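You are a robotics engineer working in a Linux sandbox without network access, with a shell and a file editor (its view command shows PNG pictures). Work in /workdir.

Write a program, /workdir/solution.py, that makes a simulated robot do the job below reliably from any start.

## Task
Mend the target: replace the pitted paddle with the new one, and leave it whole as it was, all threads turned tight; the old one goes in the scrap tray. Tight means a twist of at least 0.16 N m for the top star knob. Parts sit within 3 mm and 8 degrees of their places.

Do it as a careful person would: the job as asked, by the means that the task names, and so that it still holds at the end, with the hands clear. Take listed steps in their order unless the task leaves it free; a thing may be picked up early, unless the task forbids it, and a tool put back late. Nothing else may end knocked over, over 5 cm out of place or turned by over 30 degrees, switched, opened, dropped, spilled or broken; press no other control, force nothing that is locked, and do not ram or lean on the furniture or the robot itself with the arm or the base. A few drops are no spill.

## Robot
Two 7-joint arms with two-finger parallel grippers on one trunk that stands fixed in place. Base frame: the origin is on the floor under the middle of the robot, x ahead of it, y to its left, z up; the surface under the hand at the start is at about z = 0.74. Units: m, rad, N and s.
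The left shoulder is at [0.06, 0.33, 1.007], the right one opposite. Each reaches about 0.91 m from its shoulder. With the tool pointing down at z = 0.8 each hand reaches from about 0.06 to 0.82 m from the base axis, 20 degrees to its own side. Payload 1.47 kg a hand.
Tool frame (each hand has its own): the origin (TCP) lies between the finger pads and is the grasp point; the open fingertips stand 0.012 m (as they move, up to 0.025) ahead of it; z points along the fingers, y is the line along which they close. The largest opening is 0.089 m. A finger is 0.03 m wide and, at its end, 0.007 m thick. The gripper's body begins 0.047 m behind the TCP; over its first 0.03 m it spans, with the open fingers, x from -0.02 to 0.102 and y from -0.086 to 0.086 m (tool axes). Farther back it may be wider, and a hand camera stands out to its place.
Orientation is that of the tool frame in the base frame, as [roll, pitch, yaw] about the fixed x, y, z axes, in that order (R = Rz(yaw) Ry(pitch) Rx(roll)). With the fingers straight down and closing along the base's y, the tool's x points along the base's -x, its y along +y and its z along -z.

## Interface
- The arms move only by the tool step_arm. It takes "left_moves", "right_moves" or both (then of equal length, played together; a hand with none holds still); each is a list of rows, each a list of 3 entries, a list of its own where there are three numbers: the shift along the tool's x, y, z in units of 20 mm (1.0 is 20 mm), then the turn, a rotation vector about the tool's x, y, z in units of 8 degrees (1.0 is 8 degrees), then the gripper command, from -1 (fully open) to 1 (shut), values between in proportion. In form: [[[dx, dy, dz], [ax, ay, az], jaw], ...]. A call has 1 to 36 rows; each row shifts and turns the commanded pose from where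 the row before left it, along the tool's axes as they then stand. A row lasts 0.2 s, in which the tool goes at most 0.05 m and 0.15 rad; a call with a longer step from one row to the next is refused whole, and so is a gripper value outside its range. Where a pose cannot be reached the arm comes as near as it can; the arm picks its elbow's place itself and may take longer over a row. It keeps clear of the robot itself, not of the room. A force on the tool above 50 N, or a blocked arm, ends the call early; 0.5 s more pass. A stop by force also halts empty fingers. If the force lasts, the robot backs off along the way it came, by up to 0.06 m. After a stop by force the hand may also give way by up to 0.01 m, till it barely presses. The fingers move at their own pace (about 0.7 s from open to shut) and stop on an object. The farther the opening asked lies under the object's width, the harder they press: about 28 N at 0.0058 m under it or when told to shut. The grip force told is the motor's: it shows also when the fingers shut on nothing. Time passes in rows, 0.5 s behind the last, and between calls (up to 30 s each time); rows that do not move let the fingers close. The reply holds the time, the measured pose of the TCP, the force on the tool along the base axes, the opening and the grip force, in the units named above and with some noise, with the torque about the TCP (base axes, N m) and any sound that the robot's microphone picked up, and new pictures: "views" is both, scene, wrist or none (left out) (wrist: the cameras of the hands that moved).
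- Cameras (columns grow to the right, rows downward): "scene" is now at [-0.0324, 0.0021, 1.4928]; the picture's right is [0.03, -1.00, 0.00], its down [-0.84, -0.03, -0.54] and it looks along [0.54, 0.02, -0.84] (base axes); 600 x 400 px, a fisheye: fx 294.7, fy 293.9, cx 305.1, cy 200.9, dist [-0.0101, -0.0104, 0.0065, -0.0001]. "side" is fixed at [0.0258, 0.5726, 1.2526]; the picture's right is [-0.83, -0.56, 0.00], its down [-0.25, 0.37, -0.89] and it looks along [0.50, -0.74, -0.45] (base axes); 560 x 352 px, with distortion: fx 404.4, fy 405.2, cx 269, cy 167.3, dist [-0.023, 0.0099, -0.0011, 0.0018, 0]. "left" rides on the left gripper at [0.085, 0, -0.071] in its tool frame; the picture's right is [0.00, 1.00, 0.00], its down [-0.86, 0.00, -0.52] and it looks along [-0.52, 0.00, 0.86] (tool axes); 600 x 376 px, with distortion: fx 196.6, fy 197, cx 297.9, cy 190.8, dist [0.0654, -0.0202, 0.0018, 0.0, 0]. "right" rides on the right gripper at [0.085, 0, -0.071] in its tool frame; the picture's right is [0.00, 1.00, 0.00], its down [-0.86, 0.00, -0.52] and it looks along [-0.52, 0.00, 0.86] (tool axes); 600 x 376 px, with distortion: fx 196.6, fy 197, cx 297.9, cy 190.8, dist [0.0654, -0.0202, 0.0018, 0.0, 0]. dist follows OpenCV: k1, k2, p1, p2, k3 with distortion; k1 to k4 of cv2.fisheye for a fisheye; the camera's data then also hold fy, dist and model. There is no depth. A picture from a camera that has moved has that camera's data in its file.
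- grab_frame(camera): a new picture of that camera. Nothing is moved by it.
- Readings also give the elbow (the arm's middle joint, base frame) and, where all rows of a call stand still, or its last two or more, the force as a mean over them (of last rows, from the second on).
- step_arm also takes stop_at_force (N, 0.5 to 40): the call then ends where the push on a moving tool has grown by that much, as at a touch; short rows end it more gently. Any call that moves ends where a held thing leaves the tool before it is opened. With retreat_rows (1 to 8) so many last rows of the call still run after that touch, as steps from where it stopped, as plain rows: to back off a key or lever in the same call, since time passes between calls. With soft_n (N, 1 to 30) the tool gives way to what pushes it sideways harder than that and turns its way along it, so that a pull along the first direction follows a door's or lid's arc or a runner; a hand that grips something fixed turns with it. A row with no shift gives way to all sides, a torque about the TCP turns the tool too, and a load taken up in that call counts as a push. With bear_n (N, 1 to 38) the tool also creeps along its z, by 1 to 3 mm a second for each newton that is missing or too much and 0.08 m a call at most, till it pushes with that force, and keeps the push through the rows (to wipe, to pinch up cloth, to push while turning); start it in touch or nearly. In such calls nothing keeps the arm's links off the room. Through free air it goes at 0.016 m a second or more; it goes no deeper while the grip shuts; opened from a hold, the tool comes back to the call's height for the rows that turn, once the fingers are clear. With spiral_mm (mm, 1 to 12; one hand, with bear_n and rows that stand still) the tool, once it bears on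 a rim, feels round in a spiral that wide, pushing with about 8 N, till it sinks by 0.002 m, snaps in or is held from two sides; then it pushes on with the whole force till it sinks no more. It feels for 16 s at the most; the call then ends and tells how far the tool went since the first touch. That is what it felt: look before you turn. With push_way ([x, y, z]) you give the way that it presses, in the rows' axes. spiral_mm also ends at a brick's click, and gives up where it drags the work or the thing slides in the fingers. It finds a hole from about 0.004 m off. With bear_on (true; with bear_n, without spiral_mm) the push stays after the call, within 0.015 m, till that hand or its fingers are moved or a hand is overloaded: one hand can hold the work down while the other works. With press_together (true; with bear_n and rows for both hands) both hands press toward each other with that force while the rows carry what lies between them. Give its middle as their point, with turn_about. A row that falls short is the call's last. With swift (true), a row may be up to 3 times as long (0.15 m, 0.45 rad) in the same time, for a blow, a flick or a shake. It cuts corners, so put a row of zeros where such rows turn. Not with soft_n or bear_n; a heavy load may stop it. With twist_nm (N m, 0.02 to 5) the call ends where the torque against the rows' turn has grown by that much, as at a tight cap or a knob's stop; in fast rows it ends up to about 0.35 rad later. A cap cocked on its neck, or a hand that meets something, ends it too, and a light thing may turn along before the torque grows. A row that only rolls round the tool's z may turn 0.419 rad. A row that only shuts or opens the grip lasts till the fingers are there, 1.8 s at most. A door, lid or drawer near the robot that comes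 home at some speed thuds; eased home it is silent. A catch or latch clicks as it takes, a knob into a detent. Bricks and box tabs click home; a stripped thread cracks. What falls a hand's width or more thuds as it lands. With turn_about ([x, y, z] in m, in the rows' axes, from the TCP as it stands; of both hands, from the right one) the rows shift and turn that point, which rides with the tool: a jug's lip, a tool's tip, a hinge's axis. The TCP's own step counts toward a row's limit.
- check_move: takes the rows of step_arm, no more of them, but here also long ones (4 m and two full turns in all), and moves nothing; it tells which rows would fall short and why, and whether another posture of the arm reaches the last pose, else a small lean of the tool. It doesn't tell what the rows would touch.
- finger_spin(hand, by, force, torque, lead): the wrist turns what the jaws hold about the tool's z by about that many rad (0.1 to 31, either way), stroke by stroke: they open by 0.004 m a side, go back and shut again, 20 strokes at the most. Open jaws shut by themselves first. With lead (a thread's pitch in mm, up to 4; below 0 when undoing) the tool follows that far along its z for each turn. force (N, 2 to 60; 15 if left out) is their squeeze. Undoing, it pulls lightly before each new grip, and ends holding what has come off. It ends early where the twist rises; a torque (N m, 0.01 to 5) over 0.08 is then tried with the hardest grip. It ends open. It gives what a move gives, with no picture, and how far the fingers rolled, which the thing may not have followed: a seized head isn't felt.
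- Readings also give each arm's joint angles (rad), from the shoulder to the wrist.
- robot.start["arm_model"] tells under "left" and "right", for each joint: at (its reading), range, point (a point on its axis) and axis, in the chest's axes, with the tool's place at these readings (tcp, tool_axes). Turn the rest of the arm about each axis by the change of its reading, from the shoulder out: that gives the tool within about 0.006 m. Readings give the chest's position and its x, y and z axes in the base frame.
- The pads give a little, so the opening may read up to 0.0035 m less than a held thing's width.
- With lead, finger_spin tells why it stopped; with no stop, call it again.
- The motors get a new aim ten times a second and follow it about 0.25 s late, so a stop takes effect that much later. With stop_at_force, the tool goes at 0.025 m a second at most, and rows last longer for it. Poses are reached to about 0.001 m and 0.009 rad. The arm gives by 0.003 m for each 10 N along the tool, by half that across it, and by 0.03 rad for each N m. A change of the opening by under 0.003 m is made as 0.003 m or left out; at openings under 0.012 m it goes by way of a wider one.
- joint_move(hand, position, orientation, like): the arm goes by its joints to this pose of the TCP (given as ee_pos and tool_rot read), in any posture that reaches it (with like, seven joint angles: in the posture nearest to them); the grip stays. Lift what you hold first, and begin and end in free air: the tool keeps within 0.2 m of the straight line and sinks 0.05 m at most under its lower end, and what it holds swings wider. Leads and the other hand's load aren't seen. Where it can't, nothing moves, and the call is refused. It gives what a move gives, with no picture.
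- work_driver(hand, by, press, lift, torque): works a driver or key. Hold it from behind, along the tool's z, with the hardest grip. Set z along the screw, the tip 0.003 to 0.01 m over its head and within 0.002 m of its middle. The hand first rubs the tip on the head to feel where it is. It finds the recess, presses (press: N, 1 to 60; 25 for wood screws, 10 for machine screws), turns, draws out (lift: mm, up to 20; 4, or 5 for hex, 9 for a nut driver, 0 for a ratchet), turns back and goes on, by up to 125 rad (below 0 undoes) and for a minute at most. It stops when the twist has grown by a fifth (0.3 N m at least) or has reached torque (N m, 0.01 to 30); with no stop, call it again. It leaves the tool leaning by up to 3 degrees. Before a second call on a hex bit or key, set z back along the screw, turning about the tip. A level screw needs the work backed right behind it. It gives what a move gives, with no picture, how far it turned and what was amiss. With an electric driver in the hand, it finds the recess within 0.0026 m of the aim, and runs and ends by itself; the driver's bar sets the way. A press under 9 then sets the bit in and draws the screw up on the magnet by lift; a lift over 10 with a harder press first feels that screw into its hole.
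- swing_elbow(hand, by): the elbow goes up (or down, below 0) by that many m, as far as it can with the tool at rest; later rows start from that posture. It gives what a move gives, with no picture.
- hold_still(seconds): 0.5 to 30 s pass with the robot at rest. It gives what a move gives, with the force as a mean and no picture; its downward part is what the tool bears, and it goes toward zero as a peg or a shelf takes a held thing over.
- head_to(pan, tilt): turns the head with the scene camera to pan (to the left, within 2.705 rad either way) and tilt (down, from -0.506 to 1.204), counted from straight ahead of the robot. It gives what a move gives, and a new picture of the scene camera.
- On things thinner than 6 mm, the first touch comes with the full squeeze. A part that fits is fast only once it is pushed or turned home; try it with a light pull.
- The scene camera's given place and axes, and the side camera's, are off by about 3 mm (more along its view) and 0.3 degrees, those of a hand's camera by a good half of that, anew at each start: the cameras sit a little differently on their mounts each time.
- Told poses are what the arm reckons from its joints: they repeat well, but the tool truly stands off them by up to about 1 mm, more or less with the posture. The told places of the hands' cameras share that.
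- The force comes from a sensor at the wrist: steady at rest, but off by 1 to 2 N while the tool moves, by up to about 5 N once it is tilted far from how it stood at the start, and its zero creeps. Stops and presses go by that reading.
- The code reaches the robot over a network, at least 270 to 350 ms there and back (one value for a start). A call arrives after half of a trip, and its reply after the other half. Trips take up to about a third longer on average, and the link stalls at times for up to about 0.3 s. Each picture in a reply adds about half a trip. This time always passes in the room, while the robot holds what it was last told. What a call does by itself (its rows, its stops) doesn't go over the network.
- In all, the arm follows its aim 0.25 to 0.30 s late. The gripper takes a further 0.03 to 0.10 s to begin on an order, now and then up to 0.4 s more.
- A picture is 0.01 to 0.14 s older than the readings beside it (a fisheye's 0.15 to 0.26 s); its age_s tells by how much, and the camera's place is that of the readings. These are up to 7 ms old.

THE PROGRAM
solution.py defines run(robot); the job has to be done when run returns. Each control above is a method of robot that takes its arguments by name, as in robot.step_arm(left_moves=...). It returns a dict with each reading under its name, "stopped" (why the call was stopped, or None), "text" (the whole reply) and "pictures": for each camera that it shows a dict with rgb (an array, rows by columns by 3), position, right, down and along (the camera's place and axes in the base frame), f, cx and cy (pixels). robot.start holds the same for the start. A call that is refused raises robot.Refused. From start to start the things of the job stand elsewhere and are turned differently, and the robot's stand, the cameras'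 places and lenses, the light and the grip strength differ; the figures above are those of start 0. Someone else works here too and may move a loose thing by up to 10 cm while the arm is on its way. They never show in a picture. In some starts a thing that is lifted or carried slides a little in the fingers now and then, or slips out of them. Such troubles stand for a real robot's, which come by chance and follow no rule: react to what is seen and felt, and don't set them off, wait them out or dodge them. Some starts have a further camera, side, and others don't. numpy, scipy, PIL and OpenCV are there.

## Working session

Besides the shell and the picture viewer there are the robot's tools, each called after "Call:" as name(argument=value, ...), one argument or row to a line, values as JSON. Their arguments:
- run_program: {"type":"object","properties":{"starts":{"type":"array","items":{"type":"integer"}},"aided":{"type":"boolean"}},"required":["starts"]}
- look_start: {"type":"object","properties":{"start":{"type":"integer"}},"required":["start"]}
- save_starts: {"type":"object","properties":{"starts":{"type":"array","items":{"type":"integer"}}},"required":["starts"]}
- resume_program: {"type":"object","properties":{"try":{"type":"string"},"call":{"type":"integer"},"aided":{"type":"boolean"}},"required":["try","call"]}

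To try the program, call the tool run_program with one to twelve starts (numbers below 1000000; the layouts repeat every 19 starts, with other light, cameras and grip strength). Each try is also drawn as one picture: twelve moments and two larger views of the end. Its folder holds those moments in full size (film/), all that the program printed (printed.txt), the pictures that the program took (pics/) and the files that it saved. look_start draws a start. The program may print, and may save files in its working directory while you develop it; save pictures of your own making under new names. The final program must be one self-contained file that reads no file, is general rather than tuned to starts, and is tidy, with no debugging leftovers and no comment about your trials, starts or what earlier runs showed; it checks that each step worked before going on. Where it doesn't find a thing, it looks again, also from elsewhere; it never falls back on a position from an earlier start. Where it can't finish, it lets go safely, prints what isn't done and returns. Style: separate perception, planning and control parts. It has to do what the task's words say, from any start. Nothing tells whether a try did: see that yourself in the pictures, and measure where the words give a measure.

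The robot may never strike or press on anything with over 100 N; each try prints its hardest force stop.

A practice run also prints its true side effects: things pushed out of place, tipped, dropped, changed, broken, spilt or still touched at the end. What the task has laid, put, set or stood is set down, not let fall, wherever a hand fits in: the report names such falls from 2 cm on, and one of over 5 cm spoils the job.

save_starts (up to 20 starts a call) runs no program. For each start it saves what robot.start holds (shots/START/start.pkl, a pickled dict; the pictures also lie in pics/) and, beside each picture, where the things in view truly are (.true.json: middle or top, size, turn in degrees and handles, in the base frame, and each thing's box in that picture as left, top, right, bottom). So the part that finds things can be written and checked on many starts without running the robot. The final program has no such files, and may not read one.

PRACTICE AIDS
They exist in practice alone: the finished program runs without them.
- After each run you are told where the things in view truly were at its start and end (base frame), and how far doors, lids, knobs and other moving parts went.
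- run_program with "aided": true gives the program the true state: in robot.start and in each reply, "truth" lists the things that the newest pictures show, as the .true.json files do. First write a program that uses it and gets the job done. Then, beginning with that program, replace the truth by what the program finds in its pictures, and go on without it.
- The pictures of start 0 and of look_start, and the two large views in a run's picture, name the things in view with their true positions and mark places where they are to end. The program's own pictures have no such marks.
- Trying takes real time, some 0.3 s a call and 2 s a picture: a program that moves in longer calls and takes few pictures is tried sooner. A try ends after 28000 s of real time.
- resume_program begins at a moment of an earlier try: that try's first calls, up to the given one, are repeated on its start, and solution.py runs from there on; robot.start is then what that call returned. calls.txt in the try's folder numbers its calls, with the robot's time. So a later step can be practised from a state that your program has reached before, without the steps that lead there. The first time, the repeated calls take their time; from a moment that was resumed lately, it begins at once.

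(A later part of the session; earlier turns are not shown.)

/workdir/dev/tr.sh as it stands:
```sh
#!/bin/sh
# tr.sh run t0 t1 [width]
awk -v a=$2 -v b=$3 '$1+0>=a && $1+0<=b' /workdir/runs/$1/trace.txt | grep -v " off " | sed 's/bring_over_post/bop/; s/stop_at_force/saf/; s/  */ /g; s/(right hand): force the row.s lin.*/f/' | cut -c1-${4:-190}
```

Call:
run_program(
  starts=[61,77,78,80,81,83,84,86,87,89,90,93],
  aided=true,
)

```text
start 61: the program ran to its end; ended at 596 s after 237 calls; force stops 0; side effects: none; picture: runs/031_start61/film.png
truly, at the start (base frame, m): target stand middle [0.395, -0.177, 0.826], turned -94.0 degrees; white paddle middle [0.392, -0.217, 0.789], turned -94.0 degrees; brass sleeve middle [0.395, -0.177, 0.813], turned -94.0 degrees; new paddle middle [0.576, -0.223, 0.759], turned -43.0 degrees; brass sleeve middle [0.395, -0.176, 0.861], turned -94.0 degrees; yellow paddle middle [0.392, -0.217, 0.884], turned -94.0 degrees; top star knob middle [0.395, -0.177, 0.914], turned -94.0 degrees; pitted paddle middle [0.398, -0.136, 0.837], turned 86.0 degrees; scrap tray top [0.435, 0.04, 0.744], turned -90.0 degrees; scrap tray middle [0.435, 0.04, 0.755], turned -90.0 degrees; wooden peg block middle [0.44, -0.37, 0.765], turned -90.0 degrees; patch pack middle [0.345, -0.53, 0.749], turned -86.0 degrees; mop box middle [0.445, -0.53, 0.748], turned -86.0 degrees
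truly, at the end (base frame, m): target stand middle [0.395, -0.177, 0.826], turned -94.0 degrees; white paddle middle [0.392, -0.216, 0.789], turned -94.0 degrees; brass sleeve middle [0.395, -0.176, 0.813], turned -94.0 degrees; new paddle middle [0.397, -0.136, 0.836], turned 86.0 degrees; brass sleeve middle [0.395, -0.176, 0.861], turned 1.0 degrees; yellow paddle middle [0.392, -0.217, 0.884], turned -93.0 degrees; top star knob middle [0.395, -0.177, 0.914], turned -74.0 degrees; pitted paddle middle [0.435, 0.042, 0.763], turned 45.0 degrees; scrap tray top [0.436, 0.041, 0.744], turned -90.0 degrees; wooden peg block middle [0.44, -0.37, 0.765], turned -90.0 degrees; patch pack middle [0.345, -0.53, 0.749], turned -86.0 degrees; mop box middle [0.445, -0.53, 0.748], turned -86.0 degrees
truly, parts that move: mailer left inner wall turns from 90 (shut) to 0 (open) degrees: 0 at the start, 0 to 0 on the way, 0 at the end

start 77: the program ran to its end; ended at 618 s after 256 calls; force stops 0; side effects: none; picture: runs/031_start77/film.png
truly, at the start (base frame, m): target stand middle [0.392, -0.056, 0.826], turned -19.0 degrees; white paddle middle [0.43, -0.069, 0.789], turned -19.0 degrees; brass sleeve middle [0.392, -0.056, 0.813], turned -19.0 degrees; new paddle middle [0.284, -0.213, 0.756], turned -28.0 degrees; brass sleeve middle [0.392, -0.056, 0.861], turned -19.0 degrees; yellow paddle middle [0.43, -0.069, 0.884], turned -19.0 degrees; top star knob middle [0.392, -0.056, 0.914], turned -19.0 degrees; pitted paddle middle [0.354, -0.043, 0.837], turned 161.0 degrees; scrap tray top [0.385, 0.19, 0.744], turned -90.0 degrees; wooden peg block middle [0.383, -0.225, 0.765], turned -94.0 degrees; scrap tray middle [0.385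, 0.19, 0.755], turned -90.0 degrees; mop box middle [0.395, -0.38, 0.748], turned -86.0 degrees; patch pack middle [0.295, -0.38, 0.749], turned -86.0 degrees
truly, at the end (base frame, m): target stand middle [0.392, -0.056, 0.826], turned -19.0 degrees; white paddle middle [0.43, -0.069, 0.789], turned -19.0 degrees; brass sleeve middle [0.392, -0.056, 0.813], turned -19.0 degrees; new paddle middle [0.355, -0.041, 0.836], turned 159.0 degrees; brass sleeve middle [0.392, -0.055, 0.861], turned 46.0 degrees; yellow paddle middle [0.43, -0.069, 0.884], turned -19.0 degrees; top star knob middle [0.392, -0.056, 0.914], turned 120.0 degrees; pitted paddle middle [0.384, 0.192, 0.763], turned 58.0 degrees; scrap tray top [0.385, 0.19, 0.744], turned -90.0 degrees; patch pack middle [0.295, -0.38, 0.749], turned -86.0 degrees; mop box middle [0.395, -0.38, 0.748], turned -86.0 degrees; wooden peg block middle [0.383, -0.225, 0.765], turned -94.0 degrees; mailer left inner wall middle [0.33, -0.508, 0.741], turned to 0.0 degrees (shut 90.0, open 0.0); mailer left wall top middle [0.33, -0.54, 0.741], turned to 0.0 degrees (shut 90.0, open 0.0); mailer left outer wall middle [0.33, -0.572, 0.741], turned to -0.0 degrees (shut 90.0, open 0.0); mailer left front ear middle [0.246, -0.58, 0.741], turned to -0.0 degrees (shut 90.0, open 0.0)
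truly, parts that move: mailer left inner wall turns from 90 (shut) to 0 (open) degrees: 0 at the start, 0 to 0 on the way, 0 at the end; mailer left wall top turns from 90 (shut) to 0 (open) degrees: 0 at the start, 0 to 0 on the way, 0 at the end; mailer left outer wall turns from 90 (shut) to 0 (open) degrees: -0 at the start, -0 to -0 on the way, -0 at the end; mailer left front ear turns from 90 (shut) to 0 (open) degrees: -0 at the start, -0 to -0 on the way, -0 at the end; mailer left lid wing turns from 90 (shut) to 0 (open) degrees: 0 at the start, 0 to 0 on the way, 0 at the end; mailer left back ear turns from 90 (shut) to 0 (open) degrees: 0 at the start, 0 to 0 on the way, 0 at the end

start 78: the program ran to its end; ended at 572 s after 233 calls; force stops 0; side effects: none; picture: runs/031_start78/film.png
truly, at the start (base frame, m): target stand middle [0.454, -0.075, 0.826], turned -98.0 degrees; white paddle middle [0.449, -0.115, 0.789], turned -98.0 degrees; brass sleeve middle [0.454, -0.075, 0.813], turned -98.0 degrees; new paddle middle [0.278, -0.196, 0.759], turned -65.0 degrees; brass sleeve middle [0.454, -0.075, 0.861], turned -98.0 degrees; yellow paddle middle [0.449, -0.115, 0.884], turned -98.0 degrees; top star knob middle [0.454, -0.075, 0.914], turned -98.0 degrees; pitted paddle middle [0.46, -0.035, 0.837], turned 82.0 degrees; scrap tray top [0.435, 0.14, 0.744], turned -90.0 degrees; wooden peg block middle [0.402, -0.288, 0.765], turned -80.0 degrees; target leaflet middle [0.678, -0.151, 0.873], turned -100.0 degrees; scrap tray middle [0.435, 0.14, 0.755], turned -90.0 degrees; mop box middle [0.445, -0.43, 0.748], turned -86.0 degrees; patch pack middle [0.345, -0.43, 0.749], turned -86.0 degrees
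truly, at the end (base frame, m): target stand middle [0.454, -0.075, 0.826], turned -98.0 degrees; white paddle middle [0.449, -0.115, 0.789], turned -98.0 degrees; brass sleeve middle [0.454, -0.075, 0.813], turned -98.0 degrees; new paddle middle [0.461, -0.035, 0.836], turned 81.0 degrees; brass sleeve middle [0.454, -0.075, 0.861], turned 25.0 degrees; yellow paddle middle [0.449, -0.115, 0.884], turned -97.0 degrees; top star knob middle [0.454, -0.075, 0.914], turned -95.0 degrees; pitted paddle middle [0.438, 0.143, 0.763], turned 52.0 degrees; scrap tray top [0.435, 0.14, 0.744], turned -90.0 degrees; patch pack middle [0.345, -0.43, 0.749], turned -86.0 degrees; wooden peg block middle [0.402, -0.288, 0.765], turned -80.0 degrees; mop box middle [0.445, -0.43, 0.748], turned -86.0 degrees; mailer left inner wall middle [0.38, -0.558, 0.741], turned to 0.0 degrees (shut 90.0, open 0.0); mailer left wall top middle [0.38, -0.59, 0.741], turned to 0.0 degrees (shut 90.0, open 0.0); mailer left outer wall middle [0.38, -0.622, 0.741], turned to -0.0 degrees (shut 90.0, open 0.0); mailer left front ear middle [0.296, -0.63, 0.741], turned to -0.0 degrees (shut 90.0, open 0.0)
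truly, parts that move: mailer left inner wall turns from 90 (shut) to 0 (open) degrees: 0 at the start, 0 to 0 on the way, 0 at the end; mailer left wall top turns from 90 (shut) to 0 (open) degrees: 0 at the start, 0 to 0 on the way, 0 at the end; mailer left outer wall turns from 90 (shut) to 0 (open) degrees: -0 at the start, -0 to -0 on the way, -0 at the end; mailer left front ear turns from 90 (shut) to 0 (open) degrees: -0 at the start, -0 to -0 on the way, -0 at the end; mailer left lid wing turns from 90 (shut) to 0 (open) degrees: 0 at the start, 0 to 0 on the way, 0 at the end; mailer left back ear turns from 90 (shut) to 0 (open) degrees: 0 at the start, 0 to 0 on the way, 0 at the end

start 80: the program ran to its end; ended at 620 s after 250 calls; force stops 0; side effects: none; picture: runs/031_start80/film.png
truly, at the start (base frame, m): target stand middle [0.395, -0.177, 0.826], turned -94.0 degrees; white paddle middle [0.392, -0.217, 0.789], turned -94.0 degrees; brass sleeve middle [0.395, -0.177, 0.813], turned -94.0 degrees; new paddle middle [0.576, -0.223, 0.759], turned -43.0 degrees; brass sleeve middle [0.395, -0.176, 0.861], turned -94.0 degrees; yellow paddle middle [0.392, -0.217, 0.884], turned -94.0 degrees; top star knob middle [0.395, -0.177, 0.914], turned -94.0 degrees; pitted paddle middle [0.398, -0.136, 0.837], turned 86.0 degrees; scrap tray top [0.435, 0.04, 0.744], turned -90.0 degrees; scrap tray middle [0.435, 0.04, 0.755], turned -90.0 degrees; wooden peg block middle [0.44, -0.37, 0.765], turned -90.0 degrees
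truly, at the end (base frame, m): target stand middle [0.395, -0.177, 0.826], turned -94.0 degrees; white paddle middle [0.391, -0.217, 0.789], turned -95.0 degrees; brass sleeve middle [0.395, -0.176, 0.813], turned -95.0 degrees; new paddle middle [0.398, -0.136, 0.836], turned 85.0 degrees; brass sleeve middle [0.395, -0.176, 0.861], turned -50.0 degrees; yellow paddle middle [0.393, -0.217, 0.884], turned -92.0 degrees; top star knob middle [0.395, -0.177, 0.914], turned -90.0 degrees; pitted paddle middle [0.435, 0.042, 0.763], turned 44.0 degrees; scrap tray top [0.435, 0.04, 0.744], turned -90.0 degrees; wooden peg block middle [0.44, -0.37, 0.765], turned -90.0 degrees; patch pack middle [0.345, -0.53, 0.749], turned -86.0 degrees; mop box middle [0.445, -0.53, 0.748], turned -86.0 degrees
truly, parts that move: mailer left inner wall turns from 90 (shut) to 0 (open) degrees: 0 at the start, 0 to 0 on the way, 0 at the end; mailer left wall top turns from 90 (shut) to 0 (open) degrees: 0 at the start, 0 to 0 on the way, 0 at the end
356 Trying to put back the sleeve: the upper sleeve is not where it was

start 81: the program ran to its end; ended at 572 s after 235 calls; force stops 0; side effects: none; picture: runs/031_start81/film.png
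truly, at the start (base frame, m): target stand middle [0.621, -0.07, 0.826], turned -98.0 degrees; white paddle middle [0.615, -0.11, 0.789], turned -98.0 degrees; brass sleeve middle [0.621, -0.07, 0.813], turned -98.0 degrees; new paddle middle [0.453, -0.145, 0.759], turned 136.0 degrees; brass sleeve middle [0.621, -0.069, 0.861], turned -98.0 degrees; yellow paddle middle [0.615, -0.11, 0.884], turned -98.0 degrees; top star knob middle [0.621, -0.07, 0.914], turned -98.0 degrees; pitted paddle middle [0.626, -0.029, 0.836], turned 82.0 degrees; scrap tray top [0.485, 0.14, 0.744], turned -90.0 degrees; scrap tray middle [0.485, 0.14, 0.755], turned -90.0 degrees
truly, at the end (base frame, m): target stand middle [0.621, -0.07, 0.826], turned -98.0 degrees; white paddle middle [0.615, -0.109, 0.789], turned -98.0 degrees; brass sleeve middle [0.621, -0.069, 0.813], turned -98.0 degrees; new paddle middle [0.626, -0.03, 0.836], turned 82.0 degrees; brass sleeve middle [0.621, -0.069, 0.861], turned -5.0 degrees; yellow paddle middle [0.616, -0.11, 0.884], turned -97.0 degrees; top star knob middle [0.621, -0.07, 0.914], turned 166.0 degrees; pitted paddle middle [0.487, 0.141, 0.763], turned 48.0 degrees; scrap tray top [0.485, 0.14, 0.744], turned -90.0 degrees; patch pack middle [0.395, -0.43, 0.749], turned -86.0 degrees; mop box middle [0.495, -0.43, 0.748], turned -86.0 degrees; wooden peg block middle [0.49, -0.27, 0.765], turned -90.0 degrees; mailer left inner wall middle [0.43, -0.558, 0.741], turned to 0.0 degrees (shut 90.0, open 0.0); mailer left wall top middle [0.43, -0.59, 0.741], turned to 0.0 degrees (shut 90.0, open 0.0); mailer left front ear middle [0.346, -0.63, 0.741], turned to -0.0 degrees (shut 90.0, open 0.0)
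truly, parts that move: mailer left inner wall turns from 90 (shut) to 0 (open) degrees: 0 at the start, 0 to 0 on the way, 0 at the end; mailer left wall top turns from 90 (shut) to 0 (open) degrees: 0 at the start, 0 to 0 on the way, 0 at the end; mailer left front ear turns from 90 (shut) to 0 (open) degrees: -0 at the start, -0 to -0 on the way, -0 at the end; mailer left back ear turns from 90 (shut) to 0 (open) degrees: 0 at the start, 0 to 0 on the way, 0 at the end; mailer left lid wing turns from 90 (shut) to 0 (open) degrees: 0 at the start, 0 to 0 on the way, 0 at the end
203 Trying to take off the yellow paddle: the part slipped out of the fingers

start 83: the program ran to its end; ended at 635 s after 248 calls; force stops 0; side effects: none; picture: runs/031_start83/film.png
truly, at the start (base frame, m): target stand middle [0.372, -0.078, 0.826], turned -105.0 degrees; white paddle middle [0.362, -0.117, 0.789], turned -105.0 degrees; brass sleeve middle [0.372, -0.078, 0.813], turned -105.0 degrees; new paddle middle [0.262, -0.239, 0.759], turned -100.0 degrees; brass sleeve middle [0.373, -0.078, 0.861], turned -105.0 degrees; yellow paddle middle [0.362, -0.117, 0.884], turned -105.0 degrees; top star knob middle [0.372, -0.078, 0.914], turned -105.0 degrees; pitted paddle middle [0.383, -0.039, 0.836], turned 75.0 degrees; scrap tray top [0.385, 0.14, 0.744], turned -90.0 degrees; wooden peg block middle [0.39, -0.27, 0.765], turned -90.0 degrees; scrap tray middle [0.385, 0.14, 0.755], turned -90.0 degrees; patch pack middle [0.295, -0.43, 0.749], turned -86.0 degrees; mop box middle [0.395, -0.43, 0.748], turned -86.0 degrees
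truly, at the end (base frame, m): target stand middle [0.372, -0.078, 0.826], turned -105.0 degrees; white paddle middle [0.362, -0.117, 0.789], turned -105.0 degrees; brass sleeve middle [0.372, -0.078, 0.813], turned -105.0 degrees; new paddle middle [0.383, -0.039, 0.836], turned 75.0 degrees; brass sleeve middle [0.372, -0.078, 0.861], turned 68.0 degrees; yellow paddle middle [0.362, -0.117, 0.884], turned -105.0 degrees; top star knob middle [0.372, -0.078, 0.914], turned 8.0 degrees; pitted paddle middle [0.384, 0.141, 0.763], turned 55.0 degrees; scrap tray top [0.385, 0.14, 0.744], turned -90.0 degrees; patch pack middle [0.295, -0.43, 0.749], turned -86.0 degrees; mop box middle [0.395, -0.43, 0.748], turned -86.0 degrees; wooden peg block middle [0.39, -0.27, 0.765], turned -90.0 degrees; mailer left inner wall middle [0.33, -0.558, 0.741], turned to 0.0 degrees (shut 90.0, open 0.0); mailer left wall top middle [0.33, -0.59, 0.741], turned to 0.0 degrees (shut 90.0, open 0.0); mailer left outer wall middle [0.33, -0.622, 0.741], turned to -0.0 degrees (shut 90.0, open 0.0)
truly, parts that move: mailer left inner wall turns from 90 (shut) to 0 (open) degrees: 0 at the start, 0 to 0 on the way, 0 at the end; mailer left wall top turns from 90 (shut) to 0 (open) degrees: 0 at the start, 0 to 0 on the way, 0 at the end; mailer left outer wall turns from 90 (shut) to 0 (open) degrees: -0 at the start, -0 to -0 on the way, -0 at the end; mailer left lid wing turns from 90 (shut) to 0 (open) degrees: 0 at the start, 0 to 0 on the way, 0 at the end; mailer left back ear turns from 90 (shut) to 0 (open) degrees: 0 at the start, 0 to 0 on the way, 0 at the end

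start 84: the program ran to its end; ended at 632 s after 245 calls; force stops 0; side effects: none; picture: runs/031_start84/film.png
truly, at the start (base frame, m): target stand middle [0.478, -0.116, 0.826], turned -94.0 degrees; white paddle middle [0.475, -0.157, 0.789], turned -94.0 degrees; brass sleeve middle [0.478, -0.116, 0.813], turned -94.0 degrees; new paddle middle [0.61, -0.265, 0.759], turned -34.0 degrees; brass sleeve middle [0.478, -0.116, 0.861], turned -94.0 degrees; yellow paddle middle [0.475, -0.157, 0.884], turned -94.0 degrees; top star knob middle [0.478, -0.116, 0.914], turned -94.0 degrees; pitted paddle middle [0.481, -0.076, 0.837], turned 86.0 degrees; scrap tray top [0.535, 0.09, 0.744], turned -90.0 degrees; wooden peg block middle [0.53, -0.319, 0.765], turned -106.0 degrees; patch pack middle [0.445, -0.48, 0.749], turned -86.0 degrees; scrap tray middle [0.535, 0.09, 0.755], turned -90.0 degrees; mop box middle [0.545, -0.48, 0.748], turned -86.0 degrees
truly, at the end (base frame, m): target stand middle [0.478, -0.116, 0.826], turned -94.0 degrees; white paddle middle [0.475, -0.156, 0.789], turned -94.0 degrees; brass sleeve middle [0.478, -0.116, 0.813], turned -95.0 degrees; new paddle middle [0.481, -0.076, 0.836], turned 85.0 degrees; brass sleeve middle [0.478, -0.116, 0.861], turned 81.0 degrees; yellow paddle middle [0.476, -0.156, 0.884], turned -92.0 degrees; top star knob middle [0.478, -0.116, 0.914], turned 154.0 degrees; pitted paddle middle [0.534, 0.09, 0.763], turned 42.0 degrees; scrap tray top [0.535, 0.09, 0.744], turned -90.0 degrees; patch pack middle [0.445, -0.48, 0.749], turned -86.0 degrees; wooden peg block middle [0.53, -0.319, 0.765], turned -106.0 degrees; mop box middle [0.545, -0.48, 0.748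], turned -86.0 degrees
truly, parts that move: mailer left inner wall turns from 90 (shut) to 0 (open) degrees: 0 at the start, 0 to 0 on the way, 0 at the end; mailer left wall top turns from 90 (shut) to 0 (open) degrees: 0 at the start, 0 to 0 on the way, 0 at the end; mailer left back ear turns from 90 (shut) to 0 (open) degrees: 0 at the start, 0 to 0 on the way, 0 at the end; mailer left outer wall turns from 90 (shut) to 0 (open) degrees: -0 at the start, -0 to -0 on the way, -0 at the end

start 86: the program ran to its end; ended at 602 s after 236 calls; force stops 0; side effects: none; picture: runs/031_start86/film.png
truly, at the start (base frame, m): target stand middle [0.628, -0.038, 0.826], turned -87.0 degrees; white paddle middle [0.63, -0.078, 0.789], turned -87.0 degrees; brass sleeve middle [0.628, -0.038, 0.813], turned -87.0 degrees; new paddle middle [0.487, -0.199, 0.765], turned 147.0 degrees; brass sleeve middle [0.628, -0.038, 0.861], turned -87.0 degrees; yellow paddle middle [0.63, -0.078, 0.884], turned -87.0 degrees; top star knob middle [0.628, -0.038, 0.914], turned -87.0 degrees; pitted paddle middle [0.626, 0.002, 0.837], turned 93.0 degrees; scrap tray top [0.535, 0.19, 0.744], turned -90.0 degrees; scrap tray middle [0.535, 0.19, 0.755], turned -90.0 degrees
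truly, at the end (base frame, m): target stand middle [0.628, -0.038, 0.826], turned -87.0 degrees; white paddle middle [0.63, -0.078, 0.789], turned -87.0 degrees; brass sleeve middle [0.628, -0.038, 0.813], turned -87.0 degrees; new paddle middle [0.628, 0.002, 0.836], turned 91.0 degrees; brass sleeve middle [0.628, -0.038, 0.861], turned -8.0 degrees; yellow paddle middle [0.63, -0.078, 0.884], turned -88.0 degrees; top star knob middle [0.628, -0.038, 0.914], turned -101.0 degrees; pitted paddle middle [0.537, 0.193, 0.763], turned 48.0 degrees; scrap tray top [0.535, 0.19, 0.744], turned -90.0 degrees; patch pack middle [0.445, -0.38, 0.749], turned -86.0 degrees; mop box middle [0.545, -0.38, 0.748], turned -86.0 degrees; mailer left inner wall middle [0.48, -0.508, 0.741], turned to 0.0 degrees (shut 90.0, open 0.0); mailer left front ear middle [0.396, -0.58, 0.741], turned to -0.0 degrees (shut 90.0, open 0.0); mailer left wall top middle [0.48, -0.54, 0.741], turned to 0.0 degrees (shut 90.0, open 0.0); wooden peg block middle [0.558, -0.235, 0.765], turned -75.0 degrees; mailer left outer wall middle [0.48, -0.572, 0.741], turned to -0.0 degrees (shut 90.0, open 0.0)
truly, parts that move: mailer left inner wall turns from 90 (shut) to 0 (open) degrees: 0 at the start, 0 to 0 on the way, 0 at the end; mailer left front ear turns from 90 (shut) to 0 (open) degrees: -0 at the start, -0 to -0 on the way, -0 at the end; mailer left wall top turns from 90 (shut) to 0 (open) degrees: 0 at the start, 0 to 0 on the way, 0 at the end; mailer left outer wall turns from 90 (shut) to 0 (open) degrees: -0 at the start, -0 to -0 on the way, -0 at the end; mailer left back ear turns from 90 (shut) to 0 (open) degrees: 0 at the start, 0 to 0 on the way, 0 at the end

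start 87: the program ran to its end; ended at 606 s after 236 calls; force stops 0; side effects: none; picture: runs/031_start87/film.png
truly, at the start (base frame, m): target stand middle [0.622, -0.082, 0.826], turned -98.0 degrees; white paddle middle [0.616, -0.122, 0.789], turned -98.0 degrees; brass sleeve middle [0.622, -0.082, 0.813], turned -97.0 degrees; new paddle middle [0.479, -0.294, 0.765], turned -166.0 degrees; brass sleeve middle [0.622, -0.081, 0.861], turned -97.0 degrees; yellow paddle middle [0.616, -0.122, 0.884], turned -98.0 degrees; top star knob middle [0.622, -0.082, 0.914], turned -98.0 degrees; pitted paddle middle [0.627, -0.042, 0.836], turned 83.0 degrees; scrap tray top [0.535, 0.14, 0.744], turned -90.0 degrees; patch pack middle [0.445, -0.43, 0.749], turned -86.0 degrees; wooden peg block middle [0.615, -0.288, 0.765], turned -103.0 degrees; mop box middle [0.545, -0.43, 0.748], turned -86.0 degrees; scrap tray middle [0.535, 0.14, 0.755], turned -90.0 degrees
truly, at the end (base frame, m): target stand middle [0.622, -0.082, 0.826], turned -98.0 degrees; white paddle middle [0.617, -0.121, 0.789], turned -98.0 degrees; brass sleeve middle [0.622, -0.081, 0.813], turned -98.0 degrees; new paddle middle [0.627, -0.042, 0.836], turned 82.0 degrees; brass sleeve middle [0.622, -0.082, 0.861], turned -13.0 degrees; yellow paddle middle [0.617, -0.122, 0.884], turned -97.0 degrees; top star knob middle [0.622, -0.082, 0.914], turned -92.0 degrees; pitted paddle middle [0.537, 0.141, 0.763], turned 45.0 degrees; scrap tray top [0.535, 0.14, 0.744], turned -90.0 degrees; patch pack middle [0.445, -0.43, 0.749], turned -86.0 degrees; mop box middle [0.545, -0.43, 0.748], turned -86.0 degrees; mailer left inner wall middle [0.48, -0.558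, 0.741], turned to 0.0 degrees (shut 90.0, open 0.0)
truly, parts that move: mailer left inner wall turns from 90 (shut) to 0 (open) degrees: 0 at the start, 0 to 0 on the way, 0 at the end; mailer left wall top turns from 90 (shut) to 0 (open) degrees: 0 at the start, 0 to 0 on the way, 0 at the end; mailer left back ear turns from 90 (shut) to 0 (open) degrees: 0 at the start, 0 to 0 on the way, 0 at the end; mailer left outer wall turns from 90 (shut) to 0 (open) degrees: -0 at the start, -0 to -0 on the way, -0 at the end

start 89: the program ran to its end; ended at 581 s after 240 calls; force stops 0; side effects: none; picture: runs/031_start89/film.png
truly, at the start (base frame, m): target stand middle [0.467, -0.065, 0.826], turned -131.0 degrees; white paddle middle [0.441, -0.095, 0.789], turned -131.0 degrees; brass sleeve middle [0.467, -0.065, 0.813], turned -131.0 degrees; new paddle middle [0.656, -0.154, 0.759], turned -52.0 degrees; brass sleeve middle [0.468, -0.064, 0.861], turned -131.0 degrees; yellow paddle middle [0.441, -0.095, 0.884], turned -131.0 degrees; top star knob middle [0.467, -0.065, 0.914], turned -131.0 degrees; pitted paddle middle [0.494, -0.034, 0.836], turned 49.0 degrees; scrap tray top [0.535, 0.14, 0.744], turned -90.0 degrees
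truly, at the end (base frame, m): target stand middle [0.467, -0.065, 0.826], turned -131.0 degrees; white paddle middle [0.441, -0.095, 0.789], turned -131.0 degrees; brass sleeve middle [0.468, -0.064, 0.813], turned -131.0 degrees; new paddle middle [0.495, -0.035, 0.836], turned 47.0 degrees; brass sleeve middle [0.468, -0.064, 0.861], turned -120.0 degrees; yellow paddle middle [0.441, -0.095, 0.884], turned -131.0 degrees; top star knob middle [0.467, -0.065, 0.914], turned 137.0 degrees; pitted paddle middle [0.537, 0.14, 0.763], turned 45.0 degrees; scrap tray top [0.535, 0.14, 0.744], turned -90.0 degrees; patch pack middle [0.445, -0.43, 0.749], turned -86.0 degrees; mop box middle [0.545, -0.43, 0.748], turned -86.0 degrees; mailer left inner wall middle [0.48, -0.558, 0.741], turned to 0.0 degrees (shut 90.0, open 0.0)
truly, parts that move: mailer left inner wall turns from 90 (shut) to 0 (open) degrees: 0 at the start, 0 to 0 on the way, 0 at the end; mailer left wall top turns from 90 (shut) to 0 (open) degrees: 0 at the start, 0 to 0 on the way, 0 at the end; mailer left back ear turns from 90 (shut) to 0 (open) degrees: 0 at the start, 0 to 0 on the way, 0 at the end; mailer left outer wall turns from 90 (shut) to 0 (open) degrees: -0 at the start, -0 to -0 on the way, -0 at the end; mailer left front ear turns from 90 (shut) to 0 (open) degrees: -0 at the start, -0 to -0 on the way, -0 at the end

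start 90: the program ran to its end; ended at 706 s after 282 calls; force stops 0; side effects: none; picture: runs/031_start90/film.png
truly, at the start (base frame, m): target stand middle [0.475, -0.221, 0.826], turned -96.0 degrees; white paddle middle [0.471, -0.261, 0.789], turned -96.0 degrees; brass sleeve middle [0.475, -0.221, 0.813], turned -96.0 degrees; new paddle middle [0.315, -0.508, 0.746], turned -159.0 degrees; brass sleeve middle [0.475, -0.22, 0.861], turned -96.0 degrees; yellow paddle middle [0.471, -0.261, 0.884], turned -96.0 degrees; top star knob middle [0.475, -0.221, 0.914], turned -96.0 degrees; pitted paddle middle [0.479, -0.181, 0.837], turned 84.0 degrees; scrap tray top [0.385, -0.01, 0.744], turned -90.0 degrees; scrap tray middle [0.385, -0.01, 0.755], turned -90.0 degrees; wooden peg block middle [0.398, -0.424, 0.765], turned -92.0 degrees; patch pack middle [0.296, -0.584, 0.749], turned -86.0 degrees; mop box middle [0.395, -0.58, 0.748], turned -86.0 degrees
truly, at the end (base frame, m): target stand middle [0.475, -0.221, 0.826], turned -96.0 degrees; white paddle middle [0.471, -0.261, 0.789], turned -96.0 degrees; brass sleeve middle [0.475, -0.221, 0.813], turned -96.0 degrees; new paddle middle [0.48, -0.181, 0.836], turned 82.0 degrees; brass sleeve middle [0.475, -0.221, 0.861], turned 20.0 degrees; yellow paddle middle [0.471, -0.261, 0.884], turned -95.0 degrees; top star knob middle [0.475, -0.221, 0.914], turned -159.0 degrees; pitted paddle middle [0.384, -0.01, 0.763], turned 45.0 degrees; scrap tray top [0.385, -0.01, 0.744], turned -90.0 degrees; wooden peg block middle [0.398, -0.424, 0.765], turned -92.0 degrees; patch pack middle [0.296, -0.584, 0.749], turned -86.0 degrees; mop box middle [0.395, -0.58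, 0.748], turned -86.0 degrees
truly, parts that move: mailer left inner wall turns from 90 (shut) to 0 (open) degrees: 0 at the start, 0 to 0 on the way, 0 at the end; mailer left wall top turns from 90 (shut) to 0 (open) degrees: 0 at the start, 0 to 0 on the way, 0 at the end; mailer left outer wall turns from 90 (shut) to 0 (open) degrees: -0 at the start, -0 to -0 on the way, -0 at the end; mailer left front ear turns from 90 (shut) to 0 (open) degrees: -0 at the start, -0 to -0 on the way, -0 at the end; mailer left back ear turns from 90 (shut) to 0 (open) degrees: 0 at the start, 0 to 0 on the way, 0 at the end; mailer left lid wing turns from 90 (shut) to 0 (open) degrees: 0 at the start, 0 to 0 on the way, 0 at the end
410 Trying to put on the new paddle: the new paddle does not go down the post

start 93: the program ran to its end; ended at 589 s after 234 calls; force stops 0; side effects: none; picture: runs/031_start93/film.png
truly, at the start (base frame, m): target stand middle [0.47, -0.083, 0.826], turned -70.0 degrees; white paddle middle [0.484, -0.121, 0.789], turned -70.0 degrees; brass sleeve middle [0.47, -0.083, 0.813], turned -70.0 degrees; new paddle middle [0.332, -0.107, 0.759], turned 151.0 degrees; brass sleeve middle [0.47, -0.082, 0.861], turned -70.0 degrees; yellow paddle middle [0.484, -0.121, 0.884], turned -70.0 degrees; top star knob middle [0.47, -0.083, 0.914], turned -70.0 degrees; pitted paddle middle [0.457, -0.045, 0.837], turned 110.0 degrees; scrap tray top [0.385, 0.14, 0.744], turned -90.0 degrees; scrap tray middle [0.385, 0.14, 0.755], turned -90.0 degrees; wooden peg block middle [0.39, -0.27, 0.765], turned -90.0 degrees
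truly, at the end (base frame, m): target stand middle [0.47, -0.083, 0.826], turned -70.0 degrees; white paddle middle [0.484, -0.12, 0.789], turned -70.0 degrees; brass sleeve middle [0.47, -0.082, 0.813], turned -70.0 degrees; new paddle middle [0.457, -0.045, 0.836], turned 110.0 degrees; brass sleeve middle [0.47, -0.083, 0.861], turned -44.0 degrees; yellow paddle middle [0.484, -0.121, 0.884], turned -71.0 degrees; top star knob middle [0.47, -0.083, 0.914], turned -97.0 degrees; pitted paddle middle [0.389, 0.139, 0.763], turned 55.0 degrees; scrap tray top [0.385, 0.141, 0.744], turned -90.0 degrees; patch pack middle [0.295, -0.43, 0.749], turned -86.0 degrees; mop box middle [0.395, -0.43, 0.748], turned -86.0 degrees; wooden peg block middle [0.39, -0.27, 0.765], turned -90.0 degrees; mailer left inner wall middle [0.33, -0.558, 0.741], turned to 0.0 degrees (shut 90.0, open 0.0); mailer left wall top middle [0.33, -0.59, 0.741], turned to 0.0 degrees (shut 90.0, open 0.0); mailer left outer wall middle [0.33, -0.622, 0.741], turned to -0.0 degrees (shut 90.0, open 0.0)
truly, parts that move: mailer left inner wall turns from 90 (shut) to 0 (open) degrees: 0 at the start, 0 to 0 on the way, 0 at the end; mailer left wall top turns from 90 (shut) to 0 (open) degrees: 0 at the start, 0 to 0 on the way, 0 at the end; mailer left outer wall turns from 90 (shut) to 0 (open) degrees: -0 at the start, -0 to -0 on the way, -0 at the end; mailer left lid wing turns from 90 (shut) to 0 (open) degrees: 0 at the start, 0 to 0 on the way, 0 at the end; mailer left back ear turns from 90 (shut) to 0 (open) degrees: 0 at the start, 0 to 0 on the way, 0 at the end
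```

```bash
cd /workdir; python3 dev/sum.py 031; grep -c unwind runs/031*/trace.txt | tr '\n' ' '; dev/tr.sh 031_start90 370 450 220 | grep -v "refine"
```

```text
61 (L4) ok t 595.9 cpu 25 seek 2 Tz ['0.24'] 5 side 6.3 heard []  
77 (L1) ok t 618.2 cpu 25 seek 3 Tz ['0.29'] 8 side 6.7 heard []  
     413.1 grip_on yellow paddle change [ 1.3 1.2 -0.4 0.1 1.4 -0.7] share 0.96 at [ 0.392 -0.055 0.963] err [ 0. -0.1 3.2] yaw -18.7/-18 tilt 1.4/3
78 (L2) ok t 571.4 cpu 28 seek 2 Tz ['0.26'] 7 side 3.8 heard []  
     298.8 grip_on new paddle change [-1.7 -0.1 -0.6 -0.7 -5.7 -0.7] share 0.96 at [ 0.457 -0.076 0.958] err [ 1.5 0.3 -1.1] yaw 82.1/83 tilt 5.9/5
80 (L4) ok t 619.9 cpu 28 seek 3 Tz ['0.27'] 6 side 6.4 heard []  
     205.7 grip_on yellow paddle change [ 0.9 1.2 0.2 -0. -3.6 0.1] share 0.96 at [ 0.288 -0.084 0.963] err [-1. 0.8 -0.6] yaw -90.1/-90 tilt 3.5/5
     318.7 grip_on new paddle change [ 1.6 1.1 -0.2 0. 5.9 0.5] share 0.96 at [ 0.394 -0.174 0.963] err [-0.5 1.5 5. ] yaw 85.1/85 tilt 5.8/1
     356.5  put back the sleeve: the upper sleeve is not where it was
81 (L5) ok t 571.5 cpu 31 seek 1 Tz ['0.26'] 7 side 3.8 heard ['thud']  
     203.2  take off the yellow paddle: the part slipped out of the fingers
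     347.1 grip_on upper sleeve change [ 0.4 -0. -3.1 -0. 1.4 -0. ] share 0.91 at [ 0.623 -0.069 0.963] err [ 0.5 -0.3 0.2] yaw -5.0/-5 tilt 1.5/0
     387.3 grip_on yellow paddle change [ 0.4 -0.1 -1.1 0.1 -5.8 -0.7] share 0.98 at [ 0.623 -0.07 0.963] err [ 1.6 0.2 -0.3] yaw -96.7/-97 tilt 5.6/5
83 (L7) ok t 634.8 cpu 26 seek 3 Tz ['0.59'] 9 side 5.4 heard []  
     434.2 grip_on yellow paddle change [ 0.6 0.5 2.9 0.3 0.2 -1. ] share 0.92 at [ 0.37 -0.077 0.96 ] err [-0.7 2.7 -2.8] yaw -103.7/-104 tilt 0.3/0
84 (L8) ok t 631.9 cpu 26 seek 5 Tz ['0.26'] 7 side 4.4 heard []  
     433.6 grip_on yellow paddle change [-0.4 -0.5 0.4 -0.1 4.4 -0.7] share 0.96 at [ 0.476 -0.12 0.962] err [-0.5 -1. 4.4] yaw -92.6/-92 tilt 4.5/2
86 (L10) ok t 601.8 cpu 26 seek 2 Tz ['0.27'] 7 side 3.6 heard []  
87 (L11) ok t 605.3 cpu 25 seek 2 Tz ['0.28'] 7 side 3.3 heard []  
89 (L13) ok t 581.0 cpu 27 seek 2 Tz ['0.58'] 11 side 3.7 heard []  
90 (L14) ok t 706.1 cpu 30 seek 6 Tz ['0.27'] 7 side 3.6 heard []  
     362.1 grip_on new paddle change [ 0.3 0.1 1. -0.2 0.2 0. ] share 0.92 at [ 0.474 -0.221 0.963] err [-0. 3.1 2.6] yaw 83.8/84 tilt 0.3/1
     410.3  put on the new paddle: the new paddle does not go down the post
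     414.9 grip_on new paddle change [ 0.1 -0. -0.4 0.4 1.9 -0.3] share 0.93 at [ 0.471 -0.223 0.961] err [-0.6 3.4 3.2] yaw 83.1/83 tilt 1.6/1
     493.5 grip_on yellow paddle change [ 0.8 0.1 -1.6 0. 5.5 -0.8] share 0.95 at [ 0.473 -0.221 0.964] err [-0.9 0.3 2.2] yaw -95.6/-96 tilt 5.4/1
93 (L17) ok t 588.9 cpu 26 seek 1 Tz ['0.28'] 6 side 3.2 heard []  
     205.8 grip_on yellow paddle change [-1.8 -0.8 -0.2 0.1 -4.1 0.3] share 0.95 at [ 0.552 -0.215 0.963] err [ 0.1 -2.9 -0.9] yaw -90.3/-90 tilt 2.9/4
     235.8 grip_on upper sleeve change [-1.2 -1.1 0.4 0. 0.5 0.1] share 0.90 at [0.541 0.036 0.962] err [ 0.8 -3. 0.6] yaw -89.9/-90 tilt 0.8/2
     272.5 grip_on pitted paddle change [ 1.8 -1. -3. 0.3 -2.7 0. ] share 0.84 at [0.365 0.105 0.958] err [ 0.8 -2.4 3. ] yaw 55.2/56 tilt 4.7/5
runs/031_start61/trace.txt:2 runs/031_start77/trace.txt:4 runs/031_start78/trace.txt:0 runs/031_start80/trace.txt:2 runs/031_start81/trace.txt:0 runs/031_start83/trace.txt:2 runs/031_start84/trace.txt:0 runs/031_start86/trace.txt:0 runs/031_start87/trace.txt:0 runs/031_start89/trace.txt:0 runs/031_start90/trace.txt:0 runs/031_start93/trace.txt:0  371.8 #167 put_on.slide_on.seek_hole r 5 {'bear_n': 4, 'spiral_mm': 4} [ 0.4757 -0.2189 0.9377] F [-0.3, 0.1, 1.0] Tz 0.0 w 0.0201 the right tool went since the first touch: [0.0011, 0.0018, -0.012] / STOP 5 (right hand
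 373.0 #168 put_on.slide_on.feel r 14 {'saf': 3} [ 0.4763 -0.2187 0.9376] F [0.3, -0.1, 0.6] Tz 0.0 w 0.0201 STOP 2 f
 390.5 #169 put_on.slide_on.seek_hole r 5 {'bear_n': 7, 'spiral_mm': 1.5} [ 0.4763 -0.219 0.9375] F [0.3, 2.9, 7.3] Tz -0.02 w 0.0201 the right tool went since the first touch: [-0.0003, -0.0004, -0.0001]
 391.6 #170 put_on.slide_on.feel r 14 {'saf': 3} [ 0.4756 -0.2195 0.9373] F [0.0, 2.4, 0.4] Tz -0.01 w 0.0201 STOP 2 f
 409.1 #171 put_on.slide_on.seek_hole r 5 {'bear_n': 10, 'spiral_mm': 1.5} [ 0.4753 -0.2194 0.9373] F [-0.9, 3.1, 7.6] Tz -0.01 w 0.0201 the right tool went since the first touch: [0.0002, 0.0001, 0.0]
 410.3 #172 put_on.slide_on.feel r 14 {'saf': 3} [ 0.475 -0.2194 0.9375] F [1.0, 2.9, 0.5] Tz 0.0 w 0.0201 STOP 2 f
 410.3 PRINT Trying to put on the new paddle: the new paddle does not go down the post
 413.8 #173 rise.<genexpr>.feel r 10 {'saf': 6} [ 0.4738 -0.2218 0.9837] F [0.2, 0.0, -0.1] Tz 0.0 w 0.0201 
 414.9 #174 bop.go_above.travel r 1 [ 0.4724 -0.2219 0.9838] F [0.1, 0.0, 0.4] Tz 0.0 w 0.0201 
 414.9 grip_on new paddle change [ 0.1 -0. -0.4 0.4 1.9 -0.3] share 0.93 at [ 0.471 -0.223 0.961] err [-0.6 3.4 3.2] yaw 83.1/83 tilt 1.6/1
 416.8 #176 put_on.slide_on.move r 2 [ 0.4724 -0.2223 0.9613] F [0.1, 0.3, 0.2] Tz 0.0 w 0.0201 
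 418.2 #177 put_on.slide_on.feel r 3 {'saf': 3} [ 0.4745 -0.22 0.9508] F [0.1, 0.3, 0.2] Tz 0.01 w 0.0201 
 419.5 #178 put_on.slide_on.feel r 17 {'saf': 3} [ 0.4749 -0.2201 0.9493] F [-0.3, -0.1, 0.4] Tz 0.0 w 0.0201 STOP 3 f
 430.3 #179 put_on.slide_on.seek_hole r 5 {'bear_n': 4, 'spiral_mm': 4} [ 0.4752 -0.2166 0.8884] F [0.2, 0.3, -0.1] Tz 0.01 w 0.0201 the right tool went since the first touch: [-0.0002, 0.0033, -0.0608]
 431.9 #180 put_on.slide_on.feel r 4 {'saf': 3} [ 0.4754 -0.2166 0.8683] F [-0.2, 0.1, 0.4] Tz 0.01 w 0.0201 
 433.8 #182 leave.let_go.grip r 1 [ 0.4755 -0.2166 0.8686] F [0.0, 0.0, 0.4] Tz 0.0 w 0.0384 
 435.2 #183 put_on.leave.move r 3 [ 0.4747 -0.2145 0.9193] F [-0.1, 0.7, 0.0] Tz 0.0 w 0.0384 
 436.8 #184 leave.go_above.travel r 4 [ 0.4742 -0.215 0.9851] F [0.3, 0.1, 0.0] Tz -0.01 w 0.0384 
 436.8 ===== put on the new paddle True
 436.8 grasp upper sleeve back 0.179 cost 0.0 open 0.036 [0. 0. 0.0223] yaw -89 room 0.0080
 439.1 #186 close_on.go_above.travel r 4 [ 0.3605 -0.1421 0.9846] F [0.4, 0.2, 0.6] Tz 0.0 w 0.0352 
 439.1 grasp upper sleeve back 0.192 cost 0.0 open 0.036 [0. 0. 0.0223] yaw -74 room 0.0081
 441.9 #188 close_on.hover.move r 6 [ 0.362 -0.1431 0.8323] F [0.2, 0.5, 0.5] Tz 0.01 w 0.0352 
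 441.9 grasp upper sleeve clutter 0.0150 back 0.191 cost 0.0 open 0.036 [0. 0. 0.0223] yaw -74 room 0.0069
 444.2 #190 close_on.hover.move r 1 [ 0.3619 -0.1428 0.8111] F [0.7, 0.0, 0.2] Tz 0.0 w 0.0352 
 446.6 #191 close_on.reach_for.feel r 8 {'saf': 4} [ 0.3618 -0.1433 0.7713] F [0.1, -0.3, 0.4] Tz 0.0 w 0.0352 
 448.0 #192 close_on.reach_for.grip r 1 [ 0.3619 -0.1425 0.7714] F [0.2, 0.2, 0.5] Tz 0.0 w 0.0177 
 449.8 #193 rise.<genexpr>.feel r 5 {'saf': 5} [ 0.3615 -0.1426 0.7914] F [0.0, 0.2, 0.1] Tz -0.01 w 0.0177 
```

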